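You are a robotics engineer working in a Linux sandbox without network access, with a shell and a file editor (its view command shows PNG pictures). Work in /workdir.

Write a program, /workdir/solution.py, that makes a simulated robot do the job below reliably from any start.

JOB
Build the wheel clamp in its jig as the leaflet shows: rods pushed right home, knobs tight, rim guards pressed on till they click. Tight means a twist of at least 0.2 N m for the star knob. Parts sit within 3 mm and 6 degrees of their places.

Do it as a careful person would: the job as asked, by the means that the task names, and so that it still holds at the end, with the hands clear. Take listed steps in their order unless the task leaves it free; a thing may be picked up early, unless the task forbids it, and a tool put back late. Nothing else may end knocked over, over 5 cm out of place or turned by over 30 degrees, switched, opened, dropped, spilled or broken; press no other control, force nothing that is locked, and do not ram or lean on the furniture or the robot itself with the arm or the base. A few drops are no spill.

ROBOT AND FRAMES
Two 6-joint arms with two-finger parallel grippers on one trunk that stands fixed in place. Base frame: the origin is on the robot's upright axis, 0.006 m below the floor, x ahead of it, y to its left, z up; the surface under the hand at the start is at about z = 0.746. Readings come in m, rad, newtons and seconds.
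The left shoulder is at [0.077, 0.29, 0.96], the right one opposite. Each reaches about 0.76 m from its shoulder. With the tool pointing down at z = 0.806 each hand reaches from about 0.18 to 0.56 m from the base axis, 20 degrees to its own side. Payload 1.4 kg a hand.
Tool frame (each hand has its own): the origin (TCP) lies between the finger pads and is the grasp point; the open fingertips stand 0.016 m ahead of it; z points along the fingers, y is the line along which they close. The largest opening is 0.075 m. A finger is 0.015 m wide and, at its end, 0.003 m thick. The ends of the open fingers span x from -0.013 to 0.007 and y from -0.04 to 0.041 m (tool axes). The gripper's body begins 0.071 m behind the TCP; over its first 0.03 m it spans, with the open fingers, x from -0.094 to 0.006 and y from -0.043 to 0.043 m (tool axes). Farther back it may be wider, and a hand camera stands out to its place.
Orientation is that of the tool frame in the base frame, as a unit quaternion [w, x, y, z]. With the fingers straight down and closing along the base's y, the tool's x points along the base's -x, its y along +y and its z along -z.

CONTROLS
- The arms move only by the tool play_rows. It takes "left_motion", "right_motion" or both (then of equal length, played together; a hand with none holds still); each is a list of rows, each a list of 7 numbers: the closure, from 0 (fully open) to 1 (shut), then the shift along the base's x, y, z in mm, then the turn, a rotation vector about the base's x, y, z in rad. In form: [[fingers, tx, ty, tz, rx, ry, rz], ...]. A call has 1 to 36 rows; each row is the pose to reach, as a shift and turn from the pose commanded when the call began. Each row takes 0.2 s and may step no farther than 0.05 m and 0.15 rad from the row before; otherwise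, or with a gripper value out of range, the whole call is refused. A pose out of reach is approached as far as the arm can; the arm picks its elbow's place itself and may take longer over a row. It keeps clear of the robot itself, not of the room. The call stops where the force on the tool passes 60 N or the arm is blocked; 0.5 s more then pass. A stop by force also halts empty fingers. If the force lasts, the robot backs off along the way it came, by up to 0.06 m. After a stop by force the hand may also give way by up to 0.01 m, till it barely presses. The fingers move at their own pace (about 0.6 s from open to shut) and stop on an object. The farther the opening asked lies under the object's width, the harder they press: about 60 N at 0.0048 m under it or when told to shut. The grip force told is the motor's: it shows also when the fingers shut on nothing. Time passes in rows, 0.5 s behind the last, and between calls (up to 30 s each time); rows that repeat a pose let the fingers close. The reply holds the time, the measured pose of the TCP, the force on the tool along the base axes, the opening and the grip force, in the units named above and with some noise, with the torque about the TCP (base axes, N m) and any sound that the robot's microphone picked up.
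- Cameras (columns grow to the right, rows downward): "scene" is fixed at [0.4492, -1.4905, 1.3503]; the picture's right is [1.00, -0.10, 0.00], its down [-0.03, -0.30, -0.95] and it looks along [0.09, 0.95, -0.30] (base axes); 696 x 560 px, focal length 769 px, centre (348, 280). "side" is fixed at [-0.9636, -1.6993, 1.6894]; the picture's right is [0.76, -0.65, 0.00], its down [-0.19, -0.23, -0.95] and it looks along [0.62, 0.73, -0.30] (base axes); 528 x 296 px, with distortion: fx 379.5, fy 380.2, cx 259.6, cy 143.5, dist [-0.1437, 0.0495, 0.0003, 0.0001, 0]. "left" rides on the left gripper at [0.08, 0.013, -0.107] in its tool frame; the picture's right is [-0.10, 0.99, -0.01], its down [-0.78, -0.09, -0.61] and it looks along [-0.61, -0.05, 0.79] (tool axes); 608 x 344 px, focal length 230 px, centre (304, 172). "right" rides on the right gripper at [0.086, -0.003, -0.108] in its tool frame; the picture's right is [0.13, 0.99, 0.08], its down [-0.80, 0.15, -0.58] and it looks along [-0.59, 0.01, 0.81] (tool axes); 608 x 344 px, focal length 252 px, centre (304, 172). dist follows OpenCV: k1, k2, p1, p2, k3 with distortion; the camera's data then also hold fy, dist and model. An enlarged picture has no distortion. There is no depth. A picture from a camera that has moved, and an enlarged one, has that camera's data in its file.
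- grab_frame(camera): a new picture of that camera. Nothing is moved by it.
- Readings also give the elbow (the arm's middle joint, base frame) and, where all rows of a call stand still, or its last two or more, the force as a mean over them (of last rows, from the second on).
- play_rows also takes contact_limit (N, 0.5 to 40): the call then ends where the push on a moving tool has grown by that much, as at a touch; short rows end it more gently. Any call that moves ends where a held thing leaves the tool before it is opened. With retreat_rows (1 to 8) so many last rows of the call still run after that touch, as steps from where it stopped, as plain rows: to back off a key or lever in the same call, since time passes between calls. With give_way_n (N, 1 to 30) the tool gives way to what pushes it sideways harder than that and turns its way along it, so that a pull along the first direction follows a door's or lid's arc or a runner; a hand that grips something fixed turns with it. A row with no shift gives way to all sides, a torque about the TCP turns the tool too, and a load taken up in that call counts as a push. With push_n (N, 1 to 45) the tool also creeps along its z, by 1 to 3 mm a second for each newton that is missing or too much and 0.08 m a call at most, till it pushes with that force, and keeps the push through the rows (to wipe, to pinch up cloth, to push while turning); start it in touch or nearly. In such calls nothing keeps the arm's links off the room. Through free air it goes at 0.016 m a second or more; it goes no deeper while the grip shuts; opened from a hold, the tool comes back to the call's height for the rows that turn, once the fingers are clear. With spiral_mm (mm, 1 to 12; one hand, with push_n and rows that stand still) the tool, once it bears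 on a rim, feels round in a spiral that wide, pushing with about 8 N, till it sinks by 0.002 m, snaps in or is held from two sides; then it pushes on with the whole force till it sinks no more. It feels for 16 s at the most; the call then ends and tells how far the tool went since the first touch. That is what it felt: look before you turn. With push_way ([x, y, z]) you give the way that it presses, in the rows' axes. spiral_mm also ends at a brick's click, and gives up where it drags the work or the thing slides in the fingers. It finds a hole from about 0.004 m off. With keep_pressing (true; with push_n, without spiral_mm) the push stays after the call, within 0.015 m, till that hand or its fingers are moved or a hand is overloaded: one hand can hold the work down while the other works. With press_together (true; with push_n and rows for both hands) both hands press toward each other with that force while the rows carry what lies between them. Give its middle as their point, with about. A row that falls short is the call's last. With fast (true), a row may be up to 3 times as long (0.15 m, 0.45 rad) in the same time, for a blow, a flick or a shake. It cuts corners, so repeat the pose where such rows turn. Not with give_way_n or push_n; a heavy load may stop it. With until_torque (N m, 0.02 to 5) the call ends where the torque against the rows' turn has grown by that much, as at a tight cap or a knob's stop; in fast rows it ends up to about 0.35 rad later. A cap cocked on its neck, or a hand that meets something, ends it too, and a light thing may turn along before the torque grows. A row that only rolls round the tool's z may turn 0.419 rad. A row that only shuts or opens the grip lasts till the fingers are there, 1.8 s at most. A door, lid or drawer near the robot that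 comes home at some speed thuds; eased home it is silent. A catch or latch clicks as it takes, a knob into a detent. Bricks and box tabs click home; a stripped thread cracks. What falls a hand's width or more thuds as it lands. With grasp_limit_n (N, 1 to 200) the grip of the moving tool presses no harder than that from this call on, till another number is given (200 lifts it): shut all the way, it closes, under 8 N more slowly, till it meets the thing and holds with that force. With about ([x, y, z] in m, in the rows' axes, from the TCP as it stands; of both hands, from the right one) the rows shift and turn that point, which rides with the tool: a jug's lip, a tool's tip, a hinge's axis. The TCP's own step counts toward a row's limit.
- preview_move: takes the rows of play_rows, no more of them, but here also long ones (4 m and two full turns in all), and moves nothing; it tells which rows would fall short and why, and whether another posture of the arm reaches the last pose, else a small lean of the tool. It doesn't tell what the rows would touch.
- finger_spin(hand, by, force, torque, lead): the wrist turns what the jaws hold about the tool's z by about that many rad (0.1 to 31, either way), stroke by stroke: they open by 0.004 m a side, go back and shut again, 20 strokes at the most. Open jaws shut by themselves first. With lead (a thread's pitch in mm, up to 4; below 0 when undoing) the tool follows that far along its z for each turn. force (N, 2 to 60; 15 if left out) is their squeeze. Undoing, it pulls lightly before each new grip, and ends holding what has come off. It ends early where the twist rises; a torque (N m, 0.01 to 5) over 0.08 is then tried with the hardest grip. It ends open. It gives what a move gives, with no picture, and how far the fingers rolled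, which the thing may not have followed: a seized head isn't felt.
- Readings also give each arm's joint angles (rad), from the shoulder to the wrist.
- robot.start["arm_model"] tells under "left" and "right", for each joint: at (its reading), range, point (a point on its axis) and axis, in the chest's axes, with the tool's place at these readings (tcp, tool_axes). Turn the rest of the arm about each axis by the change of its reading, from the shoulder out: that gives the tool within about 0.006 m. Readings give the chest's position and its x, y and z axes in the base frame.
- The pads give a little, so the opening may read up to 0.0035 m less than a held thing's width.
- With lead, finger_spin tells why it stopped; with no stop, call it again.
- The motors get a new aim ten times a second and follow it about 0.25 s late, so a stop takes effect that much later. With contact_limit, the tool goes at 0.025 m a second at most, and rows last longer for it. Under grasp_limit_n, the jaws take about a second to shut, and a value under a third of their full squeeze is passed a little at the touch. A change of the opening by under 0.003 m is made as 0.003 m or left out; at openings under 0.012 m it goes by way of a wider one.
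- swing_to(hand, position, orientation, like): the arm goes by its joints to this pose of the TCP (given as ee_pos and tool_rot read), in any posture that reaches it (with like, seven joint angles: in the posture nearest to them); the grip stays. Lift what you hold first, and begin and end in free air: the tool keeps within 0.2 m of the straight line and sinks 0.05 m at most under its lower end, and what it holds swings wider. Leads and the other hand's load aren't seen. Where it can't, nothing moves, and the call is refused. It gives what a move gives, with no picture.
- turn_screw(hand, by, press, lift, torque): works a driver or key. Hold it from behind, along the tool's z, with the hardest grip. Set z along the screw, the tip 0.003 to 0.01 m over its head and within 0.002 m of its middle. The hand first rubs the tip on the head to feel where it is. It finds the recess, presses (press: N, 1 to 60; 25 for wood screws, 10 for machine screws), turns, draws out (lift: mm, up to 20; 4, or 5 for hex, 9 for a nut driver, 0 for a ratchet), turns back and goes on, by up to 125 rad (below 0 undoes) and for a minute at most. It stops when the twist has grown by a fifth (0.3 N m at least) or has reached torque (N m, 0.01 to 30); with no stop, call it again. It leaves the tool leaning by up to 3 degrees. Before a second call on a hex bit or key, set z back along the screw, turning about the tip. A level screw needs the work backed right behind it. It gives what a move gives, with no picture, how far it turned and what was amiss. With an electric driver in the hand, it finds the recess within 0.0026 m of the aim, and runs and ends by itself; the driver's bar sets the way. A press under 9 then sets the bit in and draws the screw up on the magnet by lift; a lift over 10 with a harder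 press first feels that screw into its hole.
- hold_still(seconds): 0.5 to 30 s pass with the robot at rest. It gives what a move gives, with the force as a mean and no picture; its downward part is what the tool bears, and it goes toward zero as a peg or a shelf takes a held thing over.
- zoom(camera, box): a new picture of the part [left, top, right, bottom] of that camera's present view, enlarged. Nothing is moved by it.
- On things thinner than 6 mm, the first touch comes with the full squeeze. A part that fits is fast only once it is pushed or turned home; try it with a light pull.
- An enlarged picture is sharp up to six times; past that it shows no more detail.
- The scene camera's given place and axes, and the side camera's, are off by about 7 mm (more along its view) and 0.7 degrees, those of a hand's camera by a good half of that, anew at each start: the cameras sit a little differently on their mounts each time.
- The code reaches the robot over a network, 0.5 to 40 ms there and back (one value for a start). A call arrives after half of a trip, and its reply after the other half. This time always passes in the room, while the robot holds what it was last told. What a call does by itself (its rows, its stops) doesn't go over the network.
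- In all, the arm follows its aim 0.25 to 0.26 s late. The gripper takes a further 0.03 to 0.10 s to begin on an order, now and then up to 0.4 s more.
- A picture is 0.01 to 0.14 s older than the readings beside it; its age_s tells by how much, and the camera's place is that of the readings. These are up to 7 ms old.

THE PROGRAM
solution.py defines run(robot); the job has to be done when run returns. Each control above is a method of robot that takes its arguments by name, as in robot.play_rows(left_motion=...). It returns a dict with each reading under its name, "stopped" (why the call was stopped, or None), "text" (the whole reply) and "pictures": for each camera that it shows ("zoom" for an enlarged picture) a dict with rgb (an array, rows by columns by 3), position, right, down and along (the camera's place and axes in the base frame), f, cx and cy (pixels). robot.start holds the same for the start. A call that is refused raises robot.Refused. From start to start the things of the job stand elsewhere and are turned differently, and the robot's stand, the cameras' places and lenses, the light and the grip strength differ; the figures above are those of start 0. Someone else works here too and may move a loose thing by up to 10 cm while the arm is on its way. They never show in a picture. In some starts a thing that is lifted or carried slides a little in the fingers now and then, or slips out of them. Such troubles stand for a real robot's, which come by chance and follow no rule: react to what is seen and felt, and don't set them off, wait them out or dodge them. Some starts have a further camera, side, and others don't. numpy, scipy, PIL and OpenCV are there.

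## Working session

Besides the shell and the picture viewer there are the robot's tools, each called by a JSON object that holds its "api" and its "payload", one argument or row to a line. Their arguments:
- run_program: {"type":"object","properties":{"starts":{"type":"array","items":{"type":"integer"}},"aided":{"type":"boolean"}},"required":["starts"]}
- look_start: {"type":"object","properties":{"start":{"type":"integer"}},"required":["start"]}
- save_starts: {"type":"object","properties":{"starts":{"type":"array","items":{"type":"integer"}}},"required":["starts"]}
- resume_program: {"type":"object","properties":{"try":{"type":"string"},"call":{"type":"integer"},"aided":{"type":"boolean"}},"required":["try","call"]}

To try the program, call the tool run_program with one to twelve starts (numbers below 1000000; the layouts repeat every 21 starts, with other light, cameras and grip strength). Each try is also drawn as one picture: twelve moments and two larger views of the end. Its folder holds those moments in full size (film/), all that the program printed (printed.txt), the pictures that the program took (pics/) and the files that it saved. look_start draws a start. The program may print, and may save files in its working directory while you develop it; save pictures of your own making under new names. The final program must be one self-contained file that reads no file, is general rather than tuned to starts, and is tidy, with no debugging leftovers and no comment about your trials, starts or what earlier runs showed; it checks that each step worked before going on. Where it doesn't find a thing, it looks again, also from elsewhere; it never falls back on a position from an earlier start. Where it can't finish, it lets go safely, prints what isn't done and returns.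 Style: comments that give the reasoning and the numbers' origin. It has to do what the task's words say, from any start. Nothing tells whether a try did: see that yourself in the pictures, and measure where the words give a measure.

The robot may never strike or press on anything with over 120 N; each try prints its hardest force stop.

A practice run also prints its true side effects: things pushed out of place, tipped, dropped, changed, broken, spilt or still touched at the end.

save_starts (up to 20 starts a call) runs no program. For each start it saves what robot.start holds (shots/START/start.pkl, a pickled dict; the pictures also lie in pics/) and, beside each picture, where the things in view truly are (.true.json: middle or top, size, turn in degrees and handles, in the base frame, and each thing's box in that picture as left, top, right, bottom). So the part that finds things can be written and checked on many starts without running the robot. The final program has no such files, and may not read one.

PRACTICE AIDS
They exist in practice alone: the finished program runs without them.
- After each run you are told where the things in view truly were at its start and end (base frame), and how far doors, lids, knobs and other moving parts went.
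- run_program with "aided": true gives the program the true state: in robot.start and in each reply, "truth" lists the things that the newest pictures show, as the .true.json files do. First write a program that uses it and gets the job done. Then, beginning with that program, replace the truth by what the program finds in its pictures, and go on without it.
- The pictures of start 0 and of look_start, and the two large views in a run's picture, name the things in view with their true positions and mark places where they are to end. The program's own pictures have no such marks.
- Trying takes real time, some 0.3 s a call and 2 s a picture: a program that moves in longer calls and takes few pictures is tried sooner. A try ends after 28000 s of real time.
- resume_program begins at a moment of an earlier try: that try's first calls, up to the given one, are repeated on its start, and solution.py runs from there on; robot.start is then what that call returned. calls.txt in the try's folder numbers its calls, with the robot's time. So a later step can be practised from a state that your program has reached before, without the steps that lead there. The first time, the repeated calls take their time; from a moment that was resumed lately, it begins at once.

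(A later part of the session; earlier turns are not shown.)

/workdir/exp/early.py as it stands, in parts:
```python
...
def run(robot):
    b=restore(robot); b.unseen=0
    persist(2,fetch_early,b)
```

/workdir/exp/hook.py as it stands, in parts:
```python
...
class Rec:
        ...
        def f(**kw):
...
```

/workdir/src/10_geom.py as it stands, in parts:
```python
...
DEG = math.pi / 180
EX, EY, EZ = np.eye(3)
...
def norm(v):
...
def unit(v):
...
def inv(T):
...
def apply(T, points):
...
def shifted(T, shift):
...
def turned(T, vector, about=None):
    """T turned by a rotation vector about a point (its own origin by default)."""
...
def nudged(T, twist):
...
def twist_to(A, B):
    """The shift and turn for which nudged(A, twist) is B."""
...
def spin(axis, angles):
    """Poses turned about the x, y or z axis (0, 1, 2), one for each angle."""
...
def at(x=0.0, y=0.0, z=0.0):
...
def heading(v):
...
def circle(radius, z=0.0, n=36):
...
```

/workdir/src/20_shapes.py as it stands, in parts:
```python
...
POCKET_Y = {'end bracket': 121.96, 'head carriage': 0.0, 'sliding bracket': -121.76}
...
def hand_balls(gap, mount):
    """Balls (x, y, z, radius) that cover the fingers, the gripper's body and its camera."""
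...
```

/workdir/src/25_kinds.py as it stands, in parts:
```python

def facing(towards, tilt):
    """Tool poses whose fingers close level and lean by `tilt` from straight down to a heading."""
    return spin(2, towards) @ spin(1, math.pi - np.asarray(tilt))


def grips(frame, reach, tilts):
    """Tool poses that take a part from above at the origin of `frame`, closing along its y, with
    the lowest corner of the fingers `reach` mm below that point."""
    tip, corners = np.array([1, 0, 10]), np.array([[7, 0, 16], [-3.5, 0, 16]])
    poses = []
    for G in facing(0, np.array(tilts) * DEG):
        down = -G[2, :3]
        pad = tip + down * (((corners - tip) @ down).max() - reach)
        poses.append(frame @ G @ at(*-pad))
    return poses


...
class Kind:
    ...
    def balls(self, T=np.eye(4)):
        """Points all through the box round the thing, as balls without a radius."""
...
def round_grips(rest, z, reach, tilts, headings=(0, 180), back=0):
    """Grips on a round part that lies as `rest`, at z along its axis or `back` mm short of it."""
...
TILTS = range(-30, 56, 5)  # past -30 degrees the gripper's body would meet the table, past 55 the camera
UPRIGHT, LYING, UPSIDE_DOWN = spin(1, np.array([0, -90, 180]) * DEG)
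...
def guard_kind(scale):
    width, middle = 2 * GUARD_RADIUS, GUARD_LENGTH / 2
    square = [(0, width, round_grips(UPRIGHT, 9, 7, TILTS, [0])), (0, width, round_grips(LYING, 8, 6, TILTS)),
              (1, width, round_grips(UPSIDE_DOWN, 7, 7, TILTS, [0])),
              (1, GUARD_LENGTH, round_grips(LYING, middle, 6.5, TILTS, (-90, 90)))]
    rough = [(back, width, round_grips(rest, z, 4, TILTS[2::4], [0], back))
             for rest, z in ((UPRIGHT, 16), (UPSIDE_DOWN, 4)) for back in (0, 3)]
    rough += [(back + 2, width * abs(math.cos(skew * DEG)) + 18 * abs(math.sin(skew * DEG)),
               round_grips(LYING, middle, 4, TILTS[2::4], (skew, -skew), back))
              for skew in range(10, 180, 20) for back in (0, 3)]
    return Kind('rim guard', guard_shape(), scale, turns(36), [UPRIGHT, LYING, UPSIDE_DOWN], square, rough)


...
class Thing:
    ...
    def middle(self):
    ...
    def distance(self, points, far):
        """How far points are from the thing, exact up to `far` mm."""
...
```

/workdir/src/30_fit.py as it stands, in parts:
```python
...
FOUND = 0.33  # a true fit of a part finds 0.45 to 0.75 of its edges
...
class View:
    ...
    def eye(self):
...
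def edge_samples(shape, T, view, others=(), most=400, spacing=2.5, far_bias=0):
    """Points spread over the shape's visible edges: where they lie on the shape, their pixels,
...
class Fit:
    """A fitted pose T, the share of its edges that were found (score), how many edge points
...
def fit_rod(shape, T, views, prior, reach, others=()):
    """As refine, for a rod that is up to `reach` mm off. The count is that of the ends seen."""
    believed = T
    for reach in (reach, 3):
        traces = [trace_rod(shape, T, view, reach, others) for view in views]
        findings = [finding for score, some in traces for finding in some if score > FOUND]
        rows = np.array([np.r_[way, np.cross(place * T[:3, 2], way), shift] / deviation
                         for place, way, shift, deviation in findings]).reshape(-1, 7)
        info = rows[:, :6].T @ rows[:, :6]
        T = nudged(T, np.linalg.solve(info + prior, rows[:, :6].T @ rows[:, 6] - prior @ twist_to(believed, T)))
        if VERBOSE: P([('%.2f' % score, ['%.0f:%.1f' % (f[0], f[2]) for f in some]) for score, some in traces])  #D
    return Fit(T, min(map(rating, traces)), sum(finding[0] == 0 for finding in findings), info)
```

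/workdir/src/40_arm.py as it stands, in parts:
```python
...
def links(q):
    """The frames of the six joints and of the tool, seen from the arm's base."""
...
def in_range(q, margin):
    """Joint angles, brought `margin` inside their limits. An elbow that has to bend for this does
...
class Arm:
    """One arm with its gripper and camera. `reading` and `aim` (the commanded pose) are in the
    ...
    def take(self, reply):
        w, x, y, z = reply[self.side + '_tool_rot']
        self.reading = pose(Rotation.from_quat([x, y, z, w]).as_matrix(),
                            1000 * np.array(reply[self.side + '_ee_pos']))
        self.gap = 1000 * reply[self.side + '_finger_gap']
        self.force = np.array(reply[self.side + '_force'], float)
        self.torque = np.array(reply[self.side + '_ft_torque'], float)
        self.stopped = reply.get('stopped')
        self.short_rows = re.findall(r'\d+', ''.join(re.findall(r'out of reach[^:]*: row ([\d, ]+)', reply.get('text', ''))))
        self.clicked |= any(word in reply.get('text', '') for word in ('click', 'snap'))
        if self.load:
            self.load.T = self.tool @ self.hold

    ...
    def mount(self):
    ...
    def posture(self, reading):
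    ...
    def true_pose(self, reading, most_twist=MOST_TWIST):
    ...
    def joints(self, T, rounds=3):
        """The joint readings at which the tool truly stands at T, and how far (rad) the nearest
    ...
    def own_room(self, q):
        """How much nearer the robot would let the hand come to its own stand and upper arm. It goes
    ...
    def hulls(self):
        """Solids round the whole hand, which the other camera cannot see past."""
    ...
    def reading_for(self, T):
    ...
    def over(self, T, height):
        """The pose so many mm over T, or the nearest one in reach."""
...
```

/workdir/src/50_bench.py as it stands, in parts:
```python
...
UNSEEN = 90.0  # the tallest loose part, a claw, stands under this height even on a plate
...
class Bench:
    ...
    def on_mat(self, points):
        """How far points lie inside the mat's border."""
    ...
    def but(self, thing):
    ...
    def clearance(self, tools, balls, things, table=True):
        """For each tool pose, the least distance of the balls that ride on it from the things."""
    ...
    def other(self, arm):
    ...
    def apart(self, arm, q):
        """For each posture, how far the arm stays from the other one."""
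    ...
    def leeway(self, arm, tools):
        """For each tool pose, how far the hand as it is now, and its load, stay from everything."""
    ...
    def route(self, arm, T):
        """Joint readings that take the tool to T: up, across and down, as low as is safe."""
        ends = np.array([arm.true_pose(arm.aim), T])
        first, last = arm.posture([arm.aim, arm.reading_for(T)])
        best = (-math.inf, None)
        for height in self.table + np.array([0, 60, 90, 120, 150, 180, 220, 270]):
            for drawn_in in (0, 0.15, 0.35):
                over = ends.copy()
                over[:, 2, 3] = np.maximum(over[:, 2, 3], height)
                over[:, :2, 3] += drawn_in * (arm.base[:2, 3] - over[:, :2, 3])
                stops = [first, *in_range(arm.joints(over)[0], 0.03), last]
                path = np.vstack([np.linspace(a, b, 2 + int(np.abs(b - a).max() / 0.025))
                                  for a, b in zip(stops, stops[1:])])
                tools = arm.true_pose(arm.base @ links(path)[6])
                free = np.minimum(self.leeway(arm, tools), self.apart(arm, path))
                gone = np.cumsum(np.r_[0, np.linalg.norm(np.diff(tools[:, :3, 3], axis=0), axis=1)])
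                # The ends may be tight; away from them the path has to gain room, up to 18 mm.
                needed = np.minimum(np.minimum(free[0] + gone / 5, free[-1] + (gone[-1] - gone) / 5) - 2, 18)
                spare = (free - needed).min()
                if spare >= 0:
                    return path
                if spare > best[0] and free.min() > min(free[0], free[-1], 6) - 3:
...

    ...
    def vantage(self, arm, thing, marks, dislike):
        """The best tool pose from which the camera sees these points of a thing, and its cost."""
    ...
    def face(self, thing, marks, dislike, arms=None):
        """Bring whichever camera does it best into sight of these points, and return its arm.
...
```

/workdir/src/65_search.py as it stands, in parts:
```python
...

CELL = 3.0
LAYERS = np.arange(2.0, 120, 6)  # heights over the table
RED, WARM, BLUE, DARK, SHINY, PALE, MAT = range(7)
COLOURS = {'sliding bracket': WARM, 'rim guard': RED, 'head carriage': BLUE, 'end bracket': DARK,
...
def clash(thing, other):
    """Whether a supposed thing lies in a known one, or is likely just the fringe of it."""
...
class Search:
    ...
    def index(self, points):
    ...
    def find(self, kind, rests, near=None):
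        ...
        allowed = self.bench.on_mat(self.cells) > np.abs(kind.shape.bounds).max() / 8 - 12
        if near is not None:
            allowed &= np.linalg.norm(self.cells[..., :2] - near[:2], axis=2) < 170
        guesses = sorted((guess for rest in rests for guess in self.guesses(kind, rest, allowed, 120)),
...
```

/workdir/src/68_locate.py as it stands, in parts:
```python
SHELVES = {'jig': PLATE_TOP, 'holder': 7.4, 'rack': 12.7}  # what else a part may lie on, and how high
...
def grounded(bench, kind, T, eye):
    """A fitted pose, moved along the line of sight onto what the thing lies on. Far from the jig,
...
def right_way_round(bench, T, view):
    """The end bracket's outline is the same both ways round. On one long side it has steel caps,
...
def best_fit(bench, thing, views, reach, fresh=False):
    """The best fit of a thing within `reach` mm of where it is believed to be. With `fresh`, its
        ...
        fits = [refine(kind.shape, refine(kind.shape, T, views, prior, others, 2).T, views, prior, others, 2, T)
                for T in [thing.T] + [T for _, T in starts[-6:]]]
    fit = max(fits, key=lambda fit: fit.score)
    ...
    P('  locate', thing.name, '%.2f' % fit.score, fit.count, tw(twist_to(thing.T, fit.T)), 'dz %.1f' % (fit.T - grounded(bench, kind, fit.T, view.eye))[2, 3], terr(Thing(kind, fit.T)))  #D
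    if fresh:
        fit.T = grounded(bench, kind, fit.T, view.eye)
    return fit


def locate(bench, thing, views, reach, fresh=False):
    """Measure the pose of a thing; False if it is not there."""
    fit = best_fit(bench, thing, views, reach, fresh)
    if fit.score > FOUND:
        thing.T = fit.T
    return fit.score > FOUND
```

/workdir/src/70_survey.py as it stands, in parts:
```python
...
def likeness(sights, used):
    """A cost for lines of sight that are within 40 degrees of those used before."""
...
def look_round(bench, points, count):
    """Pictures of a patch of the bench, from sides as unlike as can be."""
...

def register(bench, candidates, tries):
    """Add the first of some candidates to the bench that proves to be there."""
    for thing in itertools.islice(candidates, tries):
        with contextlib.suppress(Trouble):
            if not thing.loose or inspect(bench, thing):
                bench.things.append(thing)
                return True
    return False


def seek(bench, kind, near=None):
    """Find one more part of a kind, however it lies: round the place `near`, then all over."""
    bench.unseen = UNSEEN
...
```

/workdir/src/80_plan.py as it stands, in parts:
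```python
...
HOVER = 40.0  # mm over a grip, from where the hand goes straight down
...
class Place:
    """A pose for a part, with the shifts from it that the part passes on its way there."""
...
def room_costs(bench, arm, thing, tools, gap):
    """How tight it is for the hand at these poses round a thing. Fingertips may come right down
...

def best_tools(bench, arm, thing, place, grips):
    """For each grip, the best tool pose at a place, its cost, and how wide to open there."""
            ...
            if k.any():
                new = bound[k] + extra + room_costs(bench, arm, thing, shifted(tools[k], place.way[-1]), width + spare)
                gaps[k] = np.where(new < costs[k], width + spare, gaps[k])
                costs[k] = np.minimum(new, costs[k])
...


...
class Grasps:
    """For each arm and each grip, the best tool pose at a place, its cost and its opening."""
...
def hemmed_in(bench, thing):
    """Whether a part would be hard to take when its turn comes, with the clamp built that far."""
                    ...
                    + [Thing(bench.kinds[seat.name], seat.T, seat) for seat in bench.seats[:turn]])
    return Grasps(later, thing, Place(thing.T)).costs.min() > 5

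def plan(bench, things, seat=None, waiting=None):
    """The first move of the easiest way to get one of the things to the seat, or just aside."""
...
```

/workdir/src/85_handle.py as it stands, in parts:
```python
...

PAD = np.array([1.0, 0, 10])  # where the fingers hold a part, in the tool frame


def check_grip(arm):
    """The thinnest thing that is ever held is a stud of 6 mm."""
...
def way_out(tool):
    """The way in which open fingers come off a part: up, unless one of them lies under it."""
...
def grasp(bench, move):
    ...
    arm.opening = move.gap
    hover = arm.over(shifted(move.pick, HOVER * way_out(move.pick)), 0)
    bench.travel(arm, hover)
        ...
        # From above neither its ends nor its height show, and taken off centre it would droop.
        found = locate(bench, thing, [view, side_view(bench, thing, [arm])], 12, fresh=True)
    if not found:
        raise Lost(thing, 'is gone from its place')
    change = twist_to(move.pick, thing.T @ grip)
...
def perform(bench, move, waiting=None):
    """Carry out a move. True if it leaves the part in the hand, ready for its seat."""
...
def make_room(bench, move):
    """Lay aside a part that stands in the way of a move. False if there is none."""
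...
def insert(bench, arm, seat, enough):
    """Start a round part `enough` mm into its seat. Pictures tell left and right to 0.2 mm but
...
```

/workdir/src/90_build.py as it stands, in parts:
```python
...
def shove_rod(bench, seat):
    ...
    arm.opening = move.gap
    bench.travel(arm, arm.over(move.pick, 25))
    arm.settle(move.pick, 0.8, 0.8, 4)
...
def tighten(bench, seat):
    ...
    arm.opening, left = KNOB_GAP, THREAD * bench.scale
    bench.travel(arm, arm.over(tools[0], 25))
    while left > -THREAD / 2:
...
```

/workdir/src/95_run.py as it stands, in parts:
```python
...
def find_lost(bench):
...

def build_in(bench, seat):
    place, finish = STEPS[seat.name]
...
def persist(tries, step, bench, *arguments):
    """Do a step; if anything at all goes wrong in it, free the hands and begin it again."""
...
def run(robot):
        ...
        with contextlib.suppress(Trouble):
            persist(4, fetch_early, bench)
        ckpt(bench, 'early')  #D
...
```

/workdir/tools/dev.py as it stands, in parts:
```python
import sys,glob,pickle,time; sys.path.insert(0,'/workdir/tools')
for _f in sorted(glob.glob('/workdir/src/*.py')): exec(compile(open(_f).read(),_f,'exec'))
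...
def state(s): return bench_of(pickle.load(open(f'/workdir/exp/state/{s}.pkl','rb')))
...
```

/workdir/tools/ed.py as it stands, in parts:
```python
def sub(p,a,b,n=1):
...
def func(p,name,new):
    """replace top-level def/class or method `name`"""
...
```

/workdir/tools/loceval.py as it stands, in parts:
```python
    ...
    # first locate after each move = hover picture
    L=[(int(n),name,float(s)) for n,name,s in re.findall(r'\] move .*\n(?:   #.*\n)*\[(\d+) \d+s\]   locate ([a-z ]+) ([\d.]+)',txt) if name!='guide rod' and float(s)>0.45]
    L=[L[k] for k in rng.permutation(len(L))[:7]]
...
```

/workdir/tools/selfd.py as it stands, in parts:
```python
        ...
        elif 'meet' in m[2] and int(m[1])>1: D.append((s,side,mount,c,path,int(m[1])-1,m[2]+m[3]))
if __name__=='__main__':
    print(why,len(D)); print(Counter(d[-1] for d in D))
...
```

View /workdir/v/a.png

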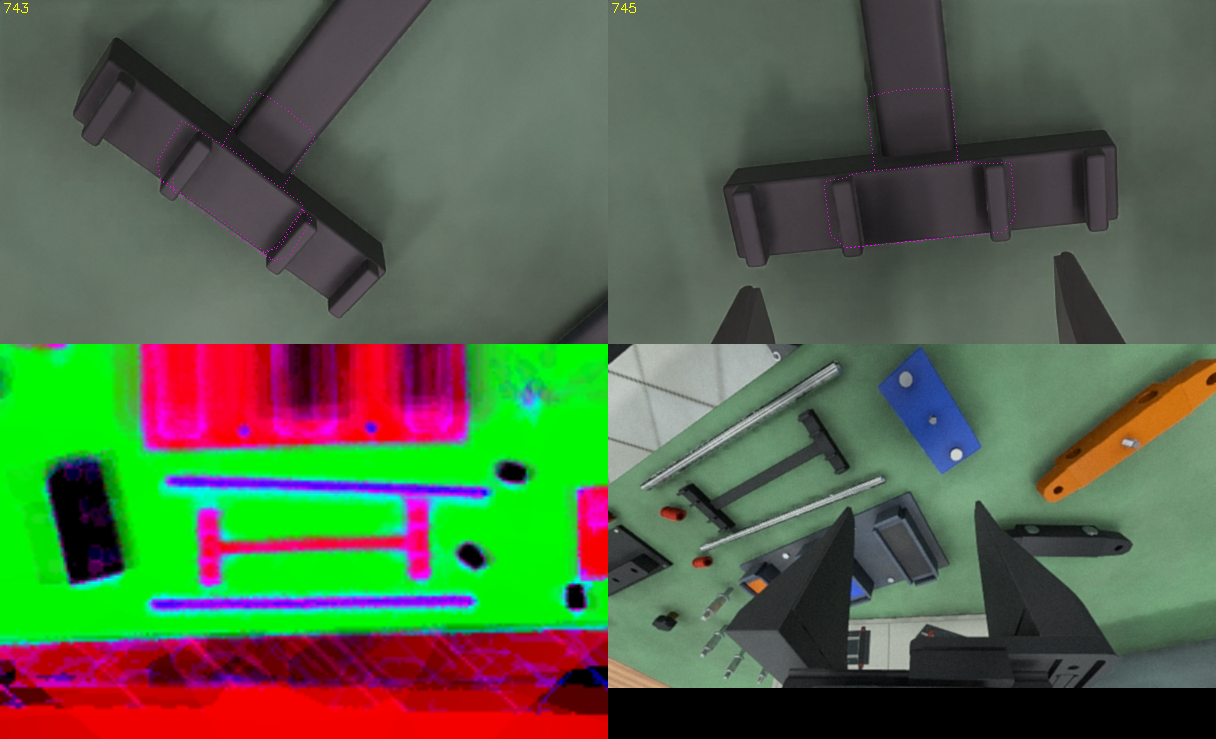

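```bash
cd /workdir && cat > /tmp/e.py <<'E'
import sys; sys.path.insert(0,'/workdir/tools')
from ed import *
sub('68_','''    if fresh:
        fit.T = grounded(bench, kind, fit.T, view.eye)
    return fit
''','''    return fit
''')
sub('68_','starts[-6:]','starts[-9:]')
func('68_','locate','''
def locate(bench, thing, views, reach, fresh=False):
    """Measure the pose of a thing; False if it is not there."""
    fit = best_fit(bench, thing, views, reach, fresh)
    if fit.score > FOUND:
        thing.T = grounded(bench, thing.kind, fit.T, views[0].eye) if fresh else fit.T
    return fit.score > FOUND
''')
sub('30_','''        rows = np.array([np.r_[way,''','''        # Things beside a rod can feign an end. Those that agree count, or else the least surprising.
        offset = (T - believed)[:3, 3] @ T[:3, 2]
        ends = np.array([shift for place, _, shift, _ in findings if place == 0])
        best = max(ends, key=lambda end: 100 * (np.abs(ends - end) < 12).sum() - abs(end + offset), default=0)
        findings = [finding for finding in findings if finding[0] or abs(finding[2] - best) < 12]
        rows = np.array([np.r_[way,''')
func('70_','inspect','''
def inspect_rod(bench, rod, arms=None, views=()):
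    """Measure a rod's pose from two sides, till two sightings of its ends agree, or one agrees
    with what was believed. False if it is not there."""
    views, ends = list(views), (-1, 1)
    for _ in range(4):
        views.append(side_view(bench, rod, arms, ends, [-view.T[:3, 2] for view in views]))
        ends = [-views[-1].end]
        if len(views) > 1:
            fit = max((best_fit(bench, rod, [view, views[-1]], 16, fresh=True) for view in views[:-1]),
                      key=lambda fit: (fit.score > FOUND, fit.count, fit.score))
            if fit.score > FOUND:
                slid = abs((fit.T - rod.T)[:3, 3] @ rod.T[:3, 2])
                rod.T = grounded(bench, rod.kind, fit.T, views[0].eye)
                if fit.count > (slid > 12):
                    return True
    return False


def inspect(bench, thing):
    """Look at a supposed part from one side after another, till a picture bears out the pose
    that those before it gave. False if it is not there."""
    if thing.name == 'guide rod':
        return inspect_rod(bench, thing)
    used = []
    for _ in range(3):
        # The end bracket's way round shows on its long sides.
        liked = 4 * thing.T[:3, 1] if thing.name == 'end bracket' else EZ
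        arm = bench.face(thing, thing.marks, lambda sights: likeness(sights, used) - np.abs(sights @ liked))
        view = arm.look(thing.corners, 18)
        used.append(unit(view.eye - thing.middle))
        fit = best_fit(bench, thing, [view], 18, fresh=True)
        if fit.score < FOUND / 2:
            break
        change = apply(fit.T, thing.kind.middle) - thing.middle
        thing.T = grounded(bench, thing.kind, fit.T, view.eye)
        if fit.score > FOUND and norm(change[:2]) < 12 and abs(change[2]) < 6:
            if thing.name == 'end bracket' and not right_way_round(bench, thing.T, view):
                thing.T = thing.T @ spin(2, math.pi)
            return True
    return False
''')
func('70_','side_view','''
def side_view(bench, rod, arms, ends, used):
    """A picture of one half of a rod, from the side: it is too long to be seen well all at once."""
    def dislike(sights):
        return 4 * np.abs(sights @ rod.T[:3, 2]) + 6 * np.abs(sights[:, 2] - 0.65) + 2 * likeness(sights, used)

    halves = {end: apply(rod.T, np.linspace(0, end * (rod.shape.bounds[1, 2] + 25), 12)[:, None] * EZ) for end in ends}
    end = min(ends, key=lambda end: min(bench.vantage(arm, rod, halves[end][5:], dislike)[0] for arm in arms or bench.arms))
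    view = bench.face(rod, halves[end][5:], dislike, arms).look(halves[end], 35)
    view.end = end
    return view
''')
func('70_','register','''
def register(bench, candidates, tries):
    """Add the first of some candidates to the bench that proves to be there."""
    for thing in itertools.islice(candidates, tries):
        if thing.name in SHELVES:
            thing.T = at(*thing.T[:2, 3], bench.table) @ spin(2, heading(thing.T[:3, 0]))
        with contextlib.suppress(Trouble):
            if not thing.loose or inspect(bench, thing) and not any(clash(thing, other) for other in bench.things):
                bench.things.append(thing)
                return True
    return False
''')
sub('65_','''        if near is not None:
            allowed &=''','''        if kind.part:
            allowed &= np.any([np.linalg.norm((self.cells - arm.base[:3, 3])[..., :2], axis=2) < FARTHEST
                               for arm in self.bench.arms], 0)
        if near is not None:
            allowed &=''')
sub('65_','CELL = 3.0\n','CELL = 3.0\nFARTHEST = 820  # mm from an arm\'s base: no part of a thing whose middle lies beyond that is in reach\n')
sub('85_',"found = locate(bench, thing, [view, side_view(bench, thing, [arm])], 12, fresh=True)","found = inspect_rod(bench, thing, [arm], [view])")
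# travel goes to the nearest pose in reach
func('40_','over','')
sub('85_','arm.over(shifted(move.pick, HOVER * way_out(move.pick)), 0)','shifted(move.pick, HOVER * way_out(move.pick))')
sub('90_','arm.over(move.pick, 25)','shifted(move.pick, 25 * EZ)')
sub('90_','arm.over(tools[0], 25)','shifted(tools[0], 25 * EZ)')
sub('50_','''        """Joint readings that take the tool to T: up, across and down, as low as is safe."""
        ends = np.array([arm.true_pose(arm.aim), T])
        first, last = arm.posture([arm.aim, arm.reading_for(T)])
''','''        """Joint readings that take the tool to T, or as near as it gets: up, across and down, as
        low as is safe."""
        first, last = arm.posture(arm.aim), in_range(arm.joints(T)[0], 0)
        ends = arm.true_pose(arm.base @ links([first, last])[6])
''')
sub('50_',"free = np.minimum(self.leeway(arm, tools), self.apart(arm, path))","free = np.min([self.leeway(arm, tools), self.apart(arm, path), arm.own_room(path) + 8], 0)")
# sight line
sub('80_','''def best_tools(''','''def sight_costs(bench, arm, thing, tools):
    """A cost for those poses in which something stands between the camera and the fingertips."""
    line = np.pad(np.linspace(arm.mount[:3, 3], PAD, 16)[2:-2], ((0, 0), (0, 1)))
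    return 8 * (bench.clearance(tools, line, [other for other in bench.but(thing) if not other.loose], False) < 2)


def best_tools(''')
sub('80_','''                new = bound[k] + extra + room_costs(bench, arm, thing, shifted(tools[k], place.way[-1]), width + spare)
''','''                there = shifted(tools[k], place.way[-1])
                new = bound[k] + extra + room_costs(bench, arm, thing, there, width + spare)
                new += sight_costs(bench, arm, thing, there)
''')
sub('85_',"PAD = np.array([1.0, 0, 10])  # where the fingers hold a part, in the tool frame\n\n\n","")
sub('25_',"def facing(","PAD = np.array([1.0, 0, 10])  # where the fingers hold a part, in the tool frame\n\n\ndef facing(")
sub('25_',"    tip, corners = np.array([1, 0, 10]), np.array([[7, 0, 16], [-3.5, 0, 16]])\n","    corners = np.array([[7, 0, 16], [-3.5, 0, 16]])\n")
sub('25_',"pad = tip + down * (((corners - tip) @ down).max() - reach)","pad = PAD + down * (((corners - PAD) @ down).max() - reach)")
sub('25_','''    rough = [(back, width, round_grips(rest, z, 4, TILTS[2::4], [0], back))
             for rest, z in ((UPRIGHT, 16), (UPSIDE_DOWN, 4)) for back in (0, 3)]
    rough += [(back + 2, width * abs(math.cos(skew * DEG)) + 18 * abs(math.sin(skew * DEG)),
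               round_grips(LYING, middle, 4, TILTS[2::4], (skew, -skew), back))
              for skew in range(10, 180, 20) for back in (0, 3)]
''','''    # Beside the holder's rib, which is as tall as a guard, only its top or its near side is free.
    rough = [(back + cost, width, round_grips(rest, z, 4, TILTS[::2], [0], back)) for back in (0, 3)
             for rest, z, cost in ((UPRIGHT, 16, 0), (UPRIGHT, 20, 6), (UPSIDE_DOWN, 4, 0), (UPSIDE_DOWN, 1, 4))]
    rough += [(back + 2, width * abs(math.cos(skew * DEG)) + 18 * abs(math.sin(skew * DEG)),
               round_grips(LYING, middle, 4 - back // 3, TILTS[2::2], (skew, skew + 180), back))
              for skew in range(0, 180, 15) for back in (0, 3, 6)]
''')
sub('80_',"    return Grasps(later, thing, Place(thing.T)).costs.min() > 5","    return Grasps(later, thing, Place(thing.T)).costs.min() > 4")
func('95_','fetch_early','''
def fetch_early(bench, tried):
    """For far parts the hand has to come in low, which it can only do while the jig is empty."""
    find_lost(bench)
    for thing in [thing for thing in bench.things if thing.name in ('star knob', 'clamp claw', 'rim guard')] * 6:
        if sum(norm(thing.middle - spot) < 20 for spot in tried) < 3 and hemmed_in(bench, thing):
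            tried.append(thing.middle)
            move = plan(bench, [thing])
            if not make_room(bench, move):
                perform(bench, move)
''')
sub('95_',"persist(4, fetch_early, bench)","persist(8, fetch_early, bench, [])")
E
python3 /tmp/e.py
cat > tools/sim.py <<'E'
#!/usr/bin/env python3
# sim.py [-v] seeds...: the whole job on a stand-in robot with ideal sight. seed<100: layout as found; else things are moved at random
import sys,traceback; sys.path.insert(0,'/workdir/tools')
import dev; from dev import *
G=dev.__dict__; V='-v' in sys.argv; OUT=[]
class Refused(Exception): pass
class Fake:
    def __init__(s,b): s.b=b; s.cmd={a.side:a.aim.copy() for a in b.arms}; s.gap={a.side:a.gap for a in b.arms}; s.t=0; s.n=0
    def play_rows(s,**k):
        b=s.b; arm=next(a for a in b.arms if a.side+'_motion' in k); rows=np.array(k[arm.side+'_motion']); c=s.cmd[arm.side]
        Ts=np.array([c]+[nudged(c,r[1:]) for r in rows]); s.t+=.5+.2*len(rows); s.n+=1
        for A,B in zip(Ts,Ts[1:]):
            t=twist_to(A,B)
            if norm(t[:3])>50 or norm(t[3:])>.15: raise Refused('step')
        own=arm.own_room(arm.posture(Ts)).min()
        if own<0: warn('own %.0f'%own)
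        gap=75*(1-rows[-1,0])
        if gap<1: gap=max(s.gap[arm.side]-12*(s.gap[arm.side]!=getattr(s,'shut',0)),8); s.shut=gap
        tools=arm.true_pose(Ts[1:]); balls=hand_balls(gap,arm.mount); pad=apply(tools[-1],PAD)
        for t in b.but(arm.load):
            if min(t.distance(np.array([pad,apply(tools[0],PAD)]),20))>12:
                cl=b.clearance(tools,balls,[t],False).min()
                if cl<0: warn('hit %s %.0f'%(t.name,cl))
        s.cmd[arm.side]=Ts[-1]; s.gap[arm.side]=gap; x,y,z,w=Rotation.from_matrix(Ts[-1][:3,:3]).as_quat(); p=arm.side
        return {p+'_tool_rot':[w,x,y,z],p+'_ee_pos':Ts[-1][:3,3]/1000,p+'_finger_gap':gap/1000,p+'_force':[0,0,0],p+'_ft_torque':[0,0,0]}
def where(): return '>'.join(f.name for f in traceback.extract_stack() if '/src/' in f.filename and f.name not in('persist','build_in','play','follow','bring','<genexpr>','perform'))
def warn(m):
    m='!%s@%s'%(m,where())
    if m not in OUT[-3:]: OUT.append(m)
    if V: print(m)
def P_(*a):
    if V and not str(a[0]).startswith(' '): print(*a)
    if a[0]=='move': OUT.append('%s%s%s%s'%(a[1].split()[-1][:2],a[3][0].upper(),a[4].split('.')[0],'~' if a[-1]=='ROUGH' else '' if isinstance(a[-1],str) else '+')+(str(a[2][:2]) if float(a[4])>25 else ''))
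    if a[0]=='TROUBLE' and 'gone from' not in str(a[1]): OUT.append('!T<%s>'%str(a[1])[-150:])
    if a[0]=='shove' and float(a[2])>12: OUT.append('shove'+a[2])
def look(self,points=None,margin=0):
    v=self.view(); v.log=dict(fits=[]); v.f*=3; v.centre=v.centre*3; v.size=v.size*3; return v
def share(b,t,v,T=None):
    T=t.T if T is None else T
    n=len(edge_samples(t.shape,T,v,b.hulls(t,t.middle),200)[0]); return n/max(len(edge_samples(t.shape,T,v,(),200)[0]),1)
def best_fit_(b,t,views,reach,fresh=False):
    if hasattr(t,'gone'): return Fit(t.T)
    sh=min(share(b,t,v) for v in views)
    if sh<.45: warn('hidden %s %.2f'%(t.name,sh))
    return Fit(t.T,.6*(sh>.25),2)
def seek_(b,kind,near=None):
    t=next(t for t in ALL if t not in b.things and t.name==kind.name); b.unseen=UNSEEN
    look_round(b,circle(150)+[*t.middle[:2],b.table],3)
    t.T=t.__dict__.pop('gone',t.T); t.lost=False; t.seat=None
    if not inspect(b,t): warn('not inspected')
    b.things.append(t); b.unseen=0
def scatter(b,t,rng,far=100,drop=False):
    for _ in range(200):
        T=t.T
        if drop and t.name not in POCKET_Y and t.name!='guide rod': T=at(*t.middle[:2],b.table)@spin(2,rng.uniform(0,7))@t.kind.rests[rng.integers(len(t.kind.rests))]
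        T=shifted(turned(T,rng.uniform(-.3,.3)*EZ),np.r_[unit(rng.normal(size=2))*far*rng.uniform(.3,1),b.table-apply(T,t.shape.corners)[:,2].min()])
        h=next(o for o in b.things if o.name=='holder'); loc=apply(inv(h.T),apply(T,t.shape.corners))
        if (np.abs(loc[:,:2])<[46,106]).all(): T=shifted(T,7.4*b.scale*EZ)
        m=apply(T,t.kind.middle); r=min(norm((m-a.base[:3,3])[:2]) for a in b.arms); r0=min(norm((t.middle-a.base[:3,3])[:2]) for a in b.arms)
        if r<max(690,r0) and b.on_mat(apply(T,t.shape.corners)).min()>3 and b.clearance(shifted(T,2*EZ)[None],t.kind.balls(),b.but(t),False)[0]>1.5 and all(o.distance(apply(T,t.shape.corners)+z*EZ,30).min()>6 for o in b.but(t) if o.loose or o.name=='leaflet' for z in (0,40,80)): return T
    return t.T
_grasp=grasp
def grasp_(b,m):
    if RNG and m.thing.loose and RNG.random()<.06: m.thing.gone=scatter(b,m.thing,RNG,drop=RNG.random()<.5); OUT.append('(moved)')
    return _grasp(b,m)
def see_host_(b,seat,v):
    sh=share(b,seat.host.thing if seat.host else b.jig,v)
    if sh<.25: warn('host hidden %.1f'%sh)
    return np.eye(4)
def push(self,*a,**k): self.clicked=True
def torque(arm,seat): seat.k=getattr(seat,'k',0)+1; return 1.0*(seat.k>9)
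_stroke=best_stroke
def stroke_(b,seat): a,t=_stroke(b,seat); OUT.append('{%d}'%len(t)); return a,t
Arm.look=look; Arm.push=push
G.update(P=P_,terr=lambda t:0,ckpt=lambda *a:None,best_fit=best_fit_,seek=seek_,grasp=grasp_,fit_hold=lambda *a,**k:None,see_host=see_host_,knob_torque=torque,best_stroke=stroke_,
  seen_rise=lambda *a:-1,fit_rod=lambda sh,T,*a:Fit(T,.6,2),print=lambda *a:None)
def make(seed):
    global RNG,ALL
    b=state(seed%20); b.unseen=0; RNG=np.random.default_rng(seed) if seed>=100 else None
    for t in b.things:
        if t.name in('holder','rack'): t.T=at(*t.T[:2,3],b.table)@spin(2,heading(t.T[:3,0]))
        if t.loose: t.T=grounded(b,t.kind,t.T,t.middle+EZ)
    if RNG:
        o=state(RNG.integers(20))
        for a,c in zip(b.arms,o.arms): a.errors,a.told_mount=c.errors,c.told_mount
        for t in b.things:
            if t.loose and RNG.random()<.6: t.T=scatter(b,t,RNG,drop=t.name=='rim guard')
    R=Fake(b); ALL=list(b.things)
    for a in b.arms: a.robot=R
    return b
if __name__=='__main__':
  for seed in [int(a) for a in sys.argv[1:] if a[0]!='-']:
    OUT.clear(); t0=time.time(); b=make(seed); res='ok'
    try:
        with contextlib.suppress(Trouble): persist(8,fetch_early,b,[])
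        for seat in b.seats: OUT.append('|'); persist(3,build_in,b,seat)
    except Exception as e:
        res='FAIL'
        pickle.dump(dict(table=b.table,scale=b.scale,border=b.border,unseen=0,things=[(t.name,t.T,t.seat and b.seats.index(t.seat)) for t in b.things],arms=[dict(errors=a.errors,told_mount=a.told_mount,aim=a.aim,opening=a.opening,hold=a.hold,load=a.load and b.things.index(a.load)) for a in b.arms]),open(f'/tmp/fail{seed}.pkl','wb'))
    bad=[o for o in OUT if o[0]=='!' or '[' in o or o.startswith('shove') or o[0]=='{' and int(o[1:-1])<14]
    print(seed,res,'%.0fs/%.0fs'%(time.time()-t0,b.arms[0].robot.t),' '.join(OUT if '-a' in sys.argv else dict.fromkeys(bad)),flush=True)
E
chmod +x tools/sim.py; export OMP_NUM_THREADS=1 OPENBLAS_NUM_THREADS=1; (tools/sim.py -a 8 13 & tools/sim.py -a 9 10; wait)
```

```text
8 FAIL 2s/0s 
9 FAIL 3s/0s |
10 FAIL 5s/126s guR3223~[ 179. -276.] !hidden rim guard 0.15@fetch_early>grasp>locate guR3223~[ 179. -276.] guR3223~[ 179. -276.] | brL3 | caL3 | brL5 !host hidden 0.2@set_bracket>offer |
13 FAIL 8s/228s guR3~ | brL7 | caL3 | brL4 | roR4 | roR6~ !hit guide rod -4@drag>set_gap !hit guide rod -5@drag>lower>shift
```

```bash
cd /workdir && ls && wc -l src/* && cat tools/sim.py
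```

```text
exp
pics
runs
shots
solution.py
src
start0
tools
v
   224 src/10_geom.py
   168 src/20_shapes.py
   189 src/25_kinds.py
   307 src/30_fit.py
   291 src/40_arm.py
   150 src/50_bench.py
   182 src/60_calibrate.py
   166 src/65_search.py
    89 src/68_locate.py
   144 src/70_survey.py
   257 src/80_plan.py
   258 src/85_handle.py
   300 src/90_build.py
    95 src/95_run.py
  2820 total
#!/usr/bin/env python3
# sim.py [-v] seeds...: the whole job on a stand-in robot with ideal sight. seed<100: layout as found; else things are moved at random
import sys,traceback; sys.path.insert(0,'/workdir/tools')
import dev; from dev import *
G=dev.__dict__; V='-v' in sys.argv; OUT=[]
class Refused(Exception): pass
class Fake:
    def __init__(s,b): s.b=b; s.cmd={a.side:a.aim.copy() for a in b.arms}; s.gap={a.side:a.gap for a in b.arms}; s.t=0; s.n=0
    def play_rows(s,**k):
        b=s.b; arm=next(a for a in b.arms if a.side+'_motion' in k); rows=np.array(k[arm.side+'_motion']); c=s.cmd[arm.side]
        Ts=np.array([c]+[nudged(c,r[1:]) for r in rows]); s.t+=.5+.2*len(rows); s.n+=1
        for A,B in zip(Ts,Ts[1:]):
            t=twist_to(A,B)
            if norm(t[:3])>50 or norm(t[3:])>.15: raise Refused('step')
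        own=arm.own_room(arm.posture(Ts)).min()
        if own<0: warn('own %.0f'%own)
        gap=75*(1-rows[-1,0])
        if gap<1: gap=max(s.gap[arm.side]-12*(s.gap[arm.side]!=getattr(s,'shut',0)),8); s.shut=gap
        tools=arm.true_pose(Ts[1:]); balls=hand_balls(gap,arm.mount); pad=apply(tools[-1],PAD)
        for t in b.but(arm.load):
            if min(t.distance(np.array([pad,apply(tools[0],PAD)]),20))>12:
                cl=b.clearance(tools,balls,[t],False).min()
                if cl<0: warn('hit %s %.0f'%(t.name,cl))
        s.cmd[arm.side]=Ts[-1]; s.gap[arm.side]=gap; x,y,z,w=Rotation.from_matrix(Ts[-1][:3,:3]).as_quat(); p=arm.side
        return {p+'_tool_rot':[w,x,y,z],p+'_ee_pos':Ts[-1][:3,3]/1000,p+'_finger_gap':gap/1000,p+'_force':[0,0,0],p+'_ft_torque':[0,0,0]}
def where(): return '>'.join(f.name for f in traceback.extract_stack() if '/src/' in f.filename and f.name not in('persist','build_in','play','follow','bring','<genexpr>','perform'))
def warn(m):
    m='!%s@%s'%(m,where())
    if m not in OUT[-3:]: OUT.append(m)
    if V: print(m)
def P_(*a):
    if V and not str(a[0]).startswith(' '): print(*a)
    if a[0]=='move': OUT.append('%s%s%s%s'%(a[1].split()[-1][:2],a[3][0].upper(),a[4].split('.')[0],'~' if a[-1]=='ROUGH' else '' if isinstance(a[-1],str) else '+')+(str(a[2][:2]) if float(a[4])>25 else ''))
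    if a[0]=='TROUBLE' and 'gone from' not in str(a[1]): OUT.append('!T<%s>'%str(a[1])[-150:])
    if a[0]=='shove' and float(a[2])>12: OUT.append('shove'+a[2])
def look(self,points=None,margin=0):
    v=self.view(); v.log=dict(fits=[]); v.f*=3; v.centre=v.centre*3; v.size=v.size*3; return v
def share(b,t,v,T=None):
    T=t.T if T is None else T
    n=len(edge_samples(t.shape,T,v,b.hulls(t,t.middle),200)[0]); return n/max(len(edge_samples(t.shape,T,v,(),200)[0]),1)
def best_fit_(b,t,views,reach,fresh=False):
    if hasattr(t,'gone'): return Fit(t.T)
    sh=min(share(b,t,v) for v in views)
    if sh<.45: warn('hidden %s %.2f'%(t.name,sh))
    return Fit(t.T,.6*(sh>.25),2)
def seek_(b,kind,near=None):
    t=next(t for t in ALL if t not in b.things and t.name==kind.name); b.unseen=UNSEEN
    look_round(b,circle(150)+[*t.middle[:2],b.table],3)
    t.T=t.__dict__.pop('gone',t.T); t.lost=False; t.seat=None
    if not inspect(b,t): warn('not inspected')
    b.things.append(t); b.unseen=0
def scatter(b,t,rng,far=100,drop=False):
    for _ in range(200):
        T=t.T
        if drop and t.name not in POCKET_Y and t.name!='guide rod': T=at(*t.middle[:2],b.table)@spin(2,rng.uniform(0,7))@t.kind.rests[rng.integers(len(t.kind.rests))]
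        T=shifted(turned(T,rng.uniform(-.3,.3)*EZ),np.r_[unit(rng.normal(size=2))*far*rng.uniform(.3,1),b.table-apply(T,t.shape.corners)[:,2].min()])
        h=next(o for o in b.things if o.name=='holder'); loc=apply(inv(h.T),apply(T,t.shape.corners))
        if (np.abs(loc[:,:2])<[46,106]).all(): T=shifted(T,7.4*b.scale*EZ)
        m=apply(T,t.kind.middle); r=min(norm((m-a.base[:3,3])[:2]) for a in b.arms); r0=min(norm((t.middle-a.base[:3,3])[:2]) for a in b.arms)
        if r<max(690,r0) and b.on_mat(apply(T,t.shape.corners)).min()>3 and b.clearance(shifted(T,2*EZ)[None],t.kind.balls(),b.but(t),False)[0]>1.5 and all(o.distance(apply(T,t.shape.corners)+z*EZ,30).min()>6 for o in b.but(t) if o.loose or o.name=='leaflet' for z in (0,40,80)): return T
    return t.T
_grasp=grasp
def grasp_(b,m):
    if RNG and m.thing.loose and RNG.random()<.06: m.thing.gone=scatter(b,m.thing,RNG,drop=RNG.random()<.5); OUT.append('(moved)')
    return _grasp(b,m)
def see_host_(b,seat,v):
    sh=share(b,seat.host.thing if seat.host else b.jig,v)
    if sh<.25: warn('host hidden %.1f'%sh)
    return np.eye(4)
def push(self,*a,**k): self.clicked=True
def torque(arm,seat): seat.k=getattr(seat,'k',0)+1; return 1.0*(seat.k>9)
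_stroke=best_stroke
def stroke_(b,seat): a,t=_stroke(b,seat); OUT.append('{%d}'%len(t)); return a,t
Arm.look=look; Arm.push=push
G.update(P=P_,terr=lambda t:0,ckpt=lambda *a:None,best_fit=best_fit_,seek=seek_,grasp=grasp_,fit_hold=lambda *a,**k:None,see_host=see_host_,knob_torque=torque,best_stroke=stroke_,
  seen_rise=lambda *a:-1,fit_rod=lambda sh,T,*a:Fit(T,.6,2),print=lambda *a:None)
def make(seed):
    global RNG,ALL
    b=state(seed%20); b.unseen=0; RNG=np.random.default_rng(seed) if seed>=100 else None
    for t in b.things:
        if t.name in('holder','rack'): t.T=at(*t.T[:2,3],b.table)@spin(2,heading(t.T[:3,0]))
        if t.loose: t.T=grounded(b,t.kind,t.T,t.middle+EZ)
    if RNG:
        o=state(RNG.integers(20))
        for a,c in zip(b.arms,o.arms): a.errors,a.told_mount=c.errors,c.told_mount
        for t in b.things:
            if t.loose and RNG.random()<.6: t.T=scatter(b,t,RNG,drop=t.name=='rim guard')
    R=Fake(b); ALL=list(b.things)
    for a in b.arms: a.robot=R
    return b
if __name__=='__main__':
  for seed in [int(a) for a in sys.argv[1:] if a[0]!='-']:
    OUT.clear(); t0=time.time(); b=make(seed); res='ok'
    try:
        with contextlib.suppress(Trouble): persist(8,fetch_early,b,[])
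        for seat in b.seats: OUT.append('|'); persist(3,build_in,b,seat)
    except Exception as e:
        res='FAIL'
        pickle.dump(dict(table=b.table,scale=b.scale,border=b.border,unseen=0,things=[(t.name,t.T,t.seat and b.seats.index(t.seat)) for t in b.things],arms=[dict(errors=a.errors,told_mount=a.told_mount,aim=a.aim,opening=a.opening,hold=a.hold,load=a.load and b.things.index(a.load)) for a in b.arms]),open(f'/tmp/fail{seed}.pkl','wb'))
    bad=[o for o in OUT if o[0]=='!' or '[' in o or o.startswith('shove') or o[0]=='{' and int(o[1:-1])<14]
    print(seed,res,'%.0fs/%.0fs'%(time.time()-t0,b.arms[0].robot.t),' '.join(OUT if '-a' in sys.argv else dict.fromkeys(bad)),flush=True)
```

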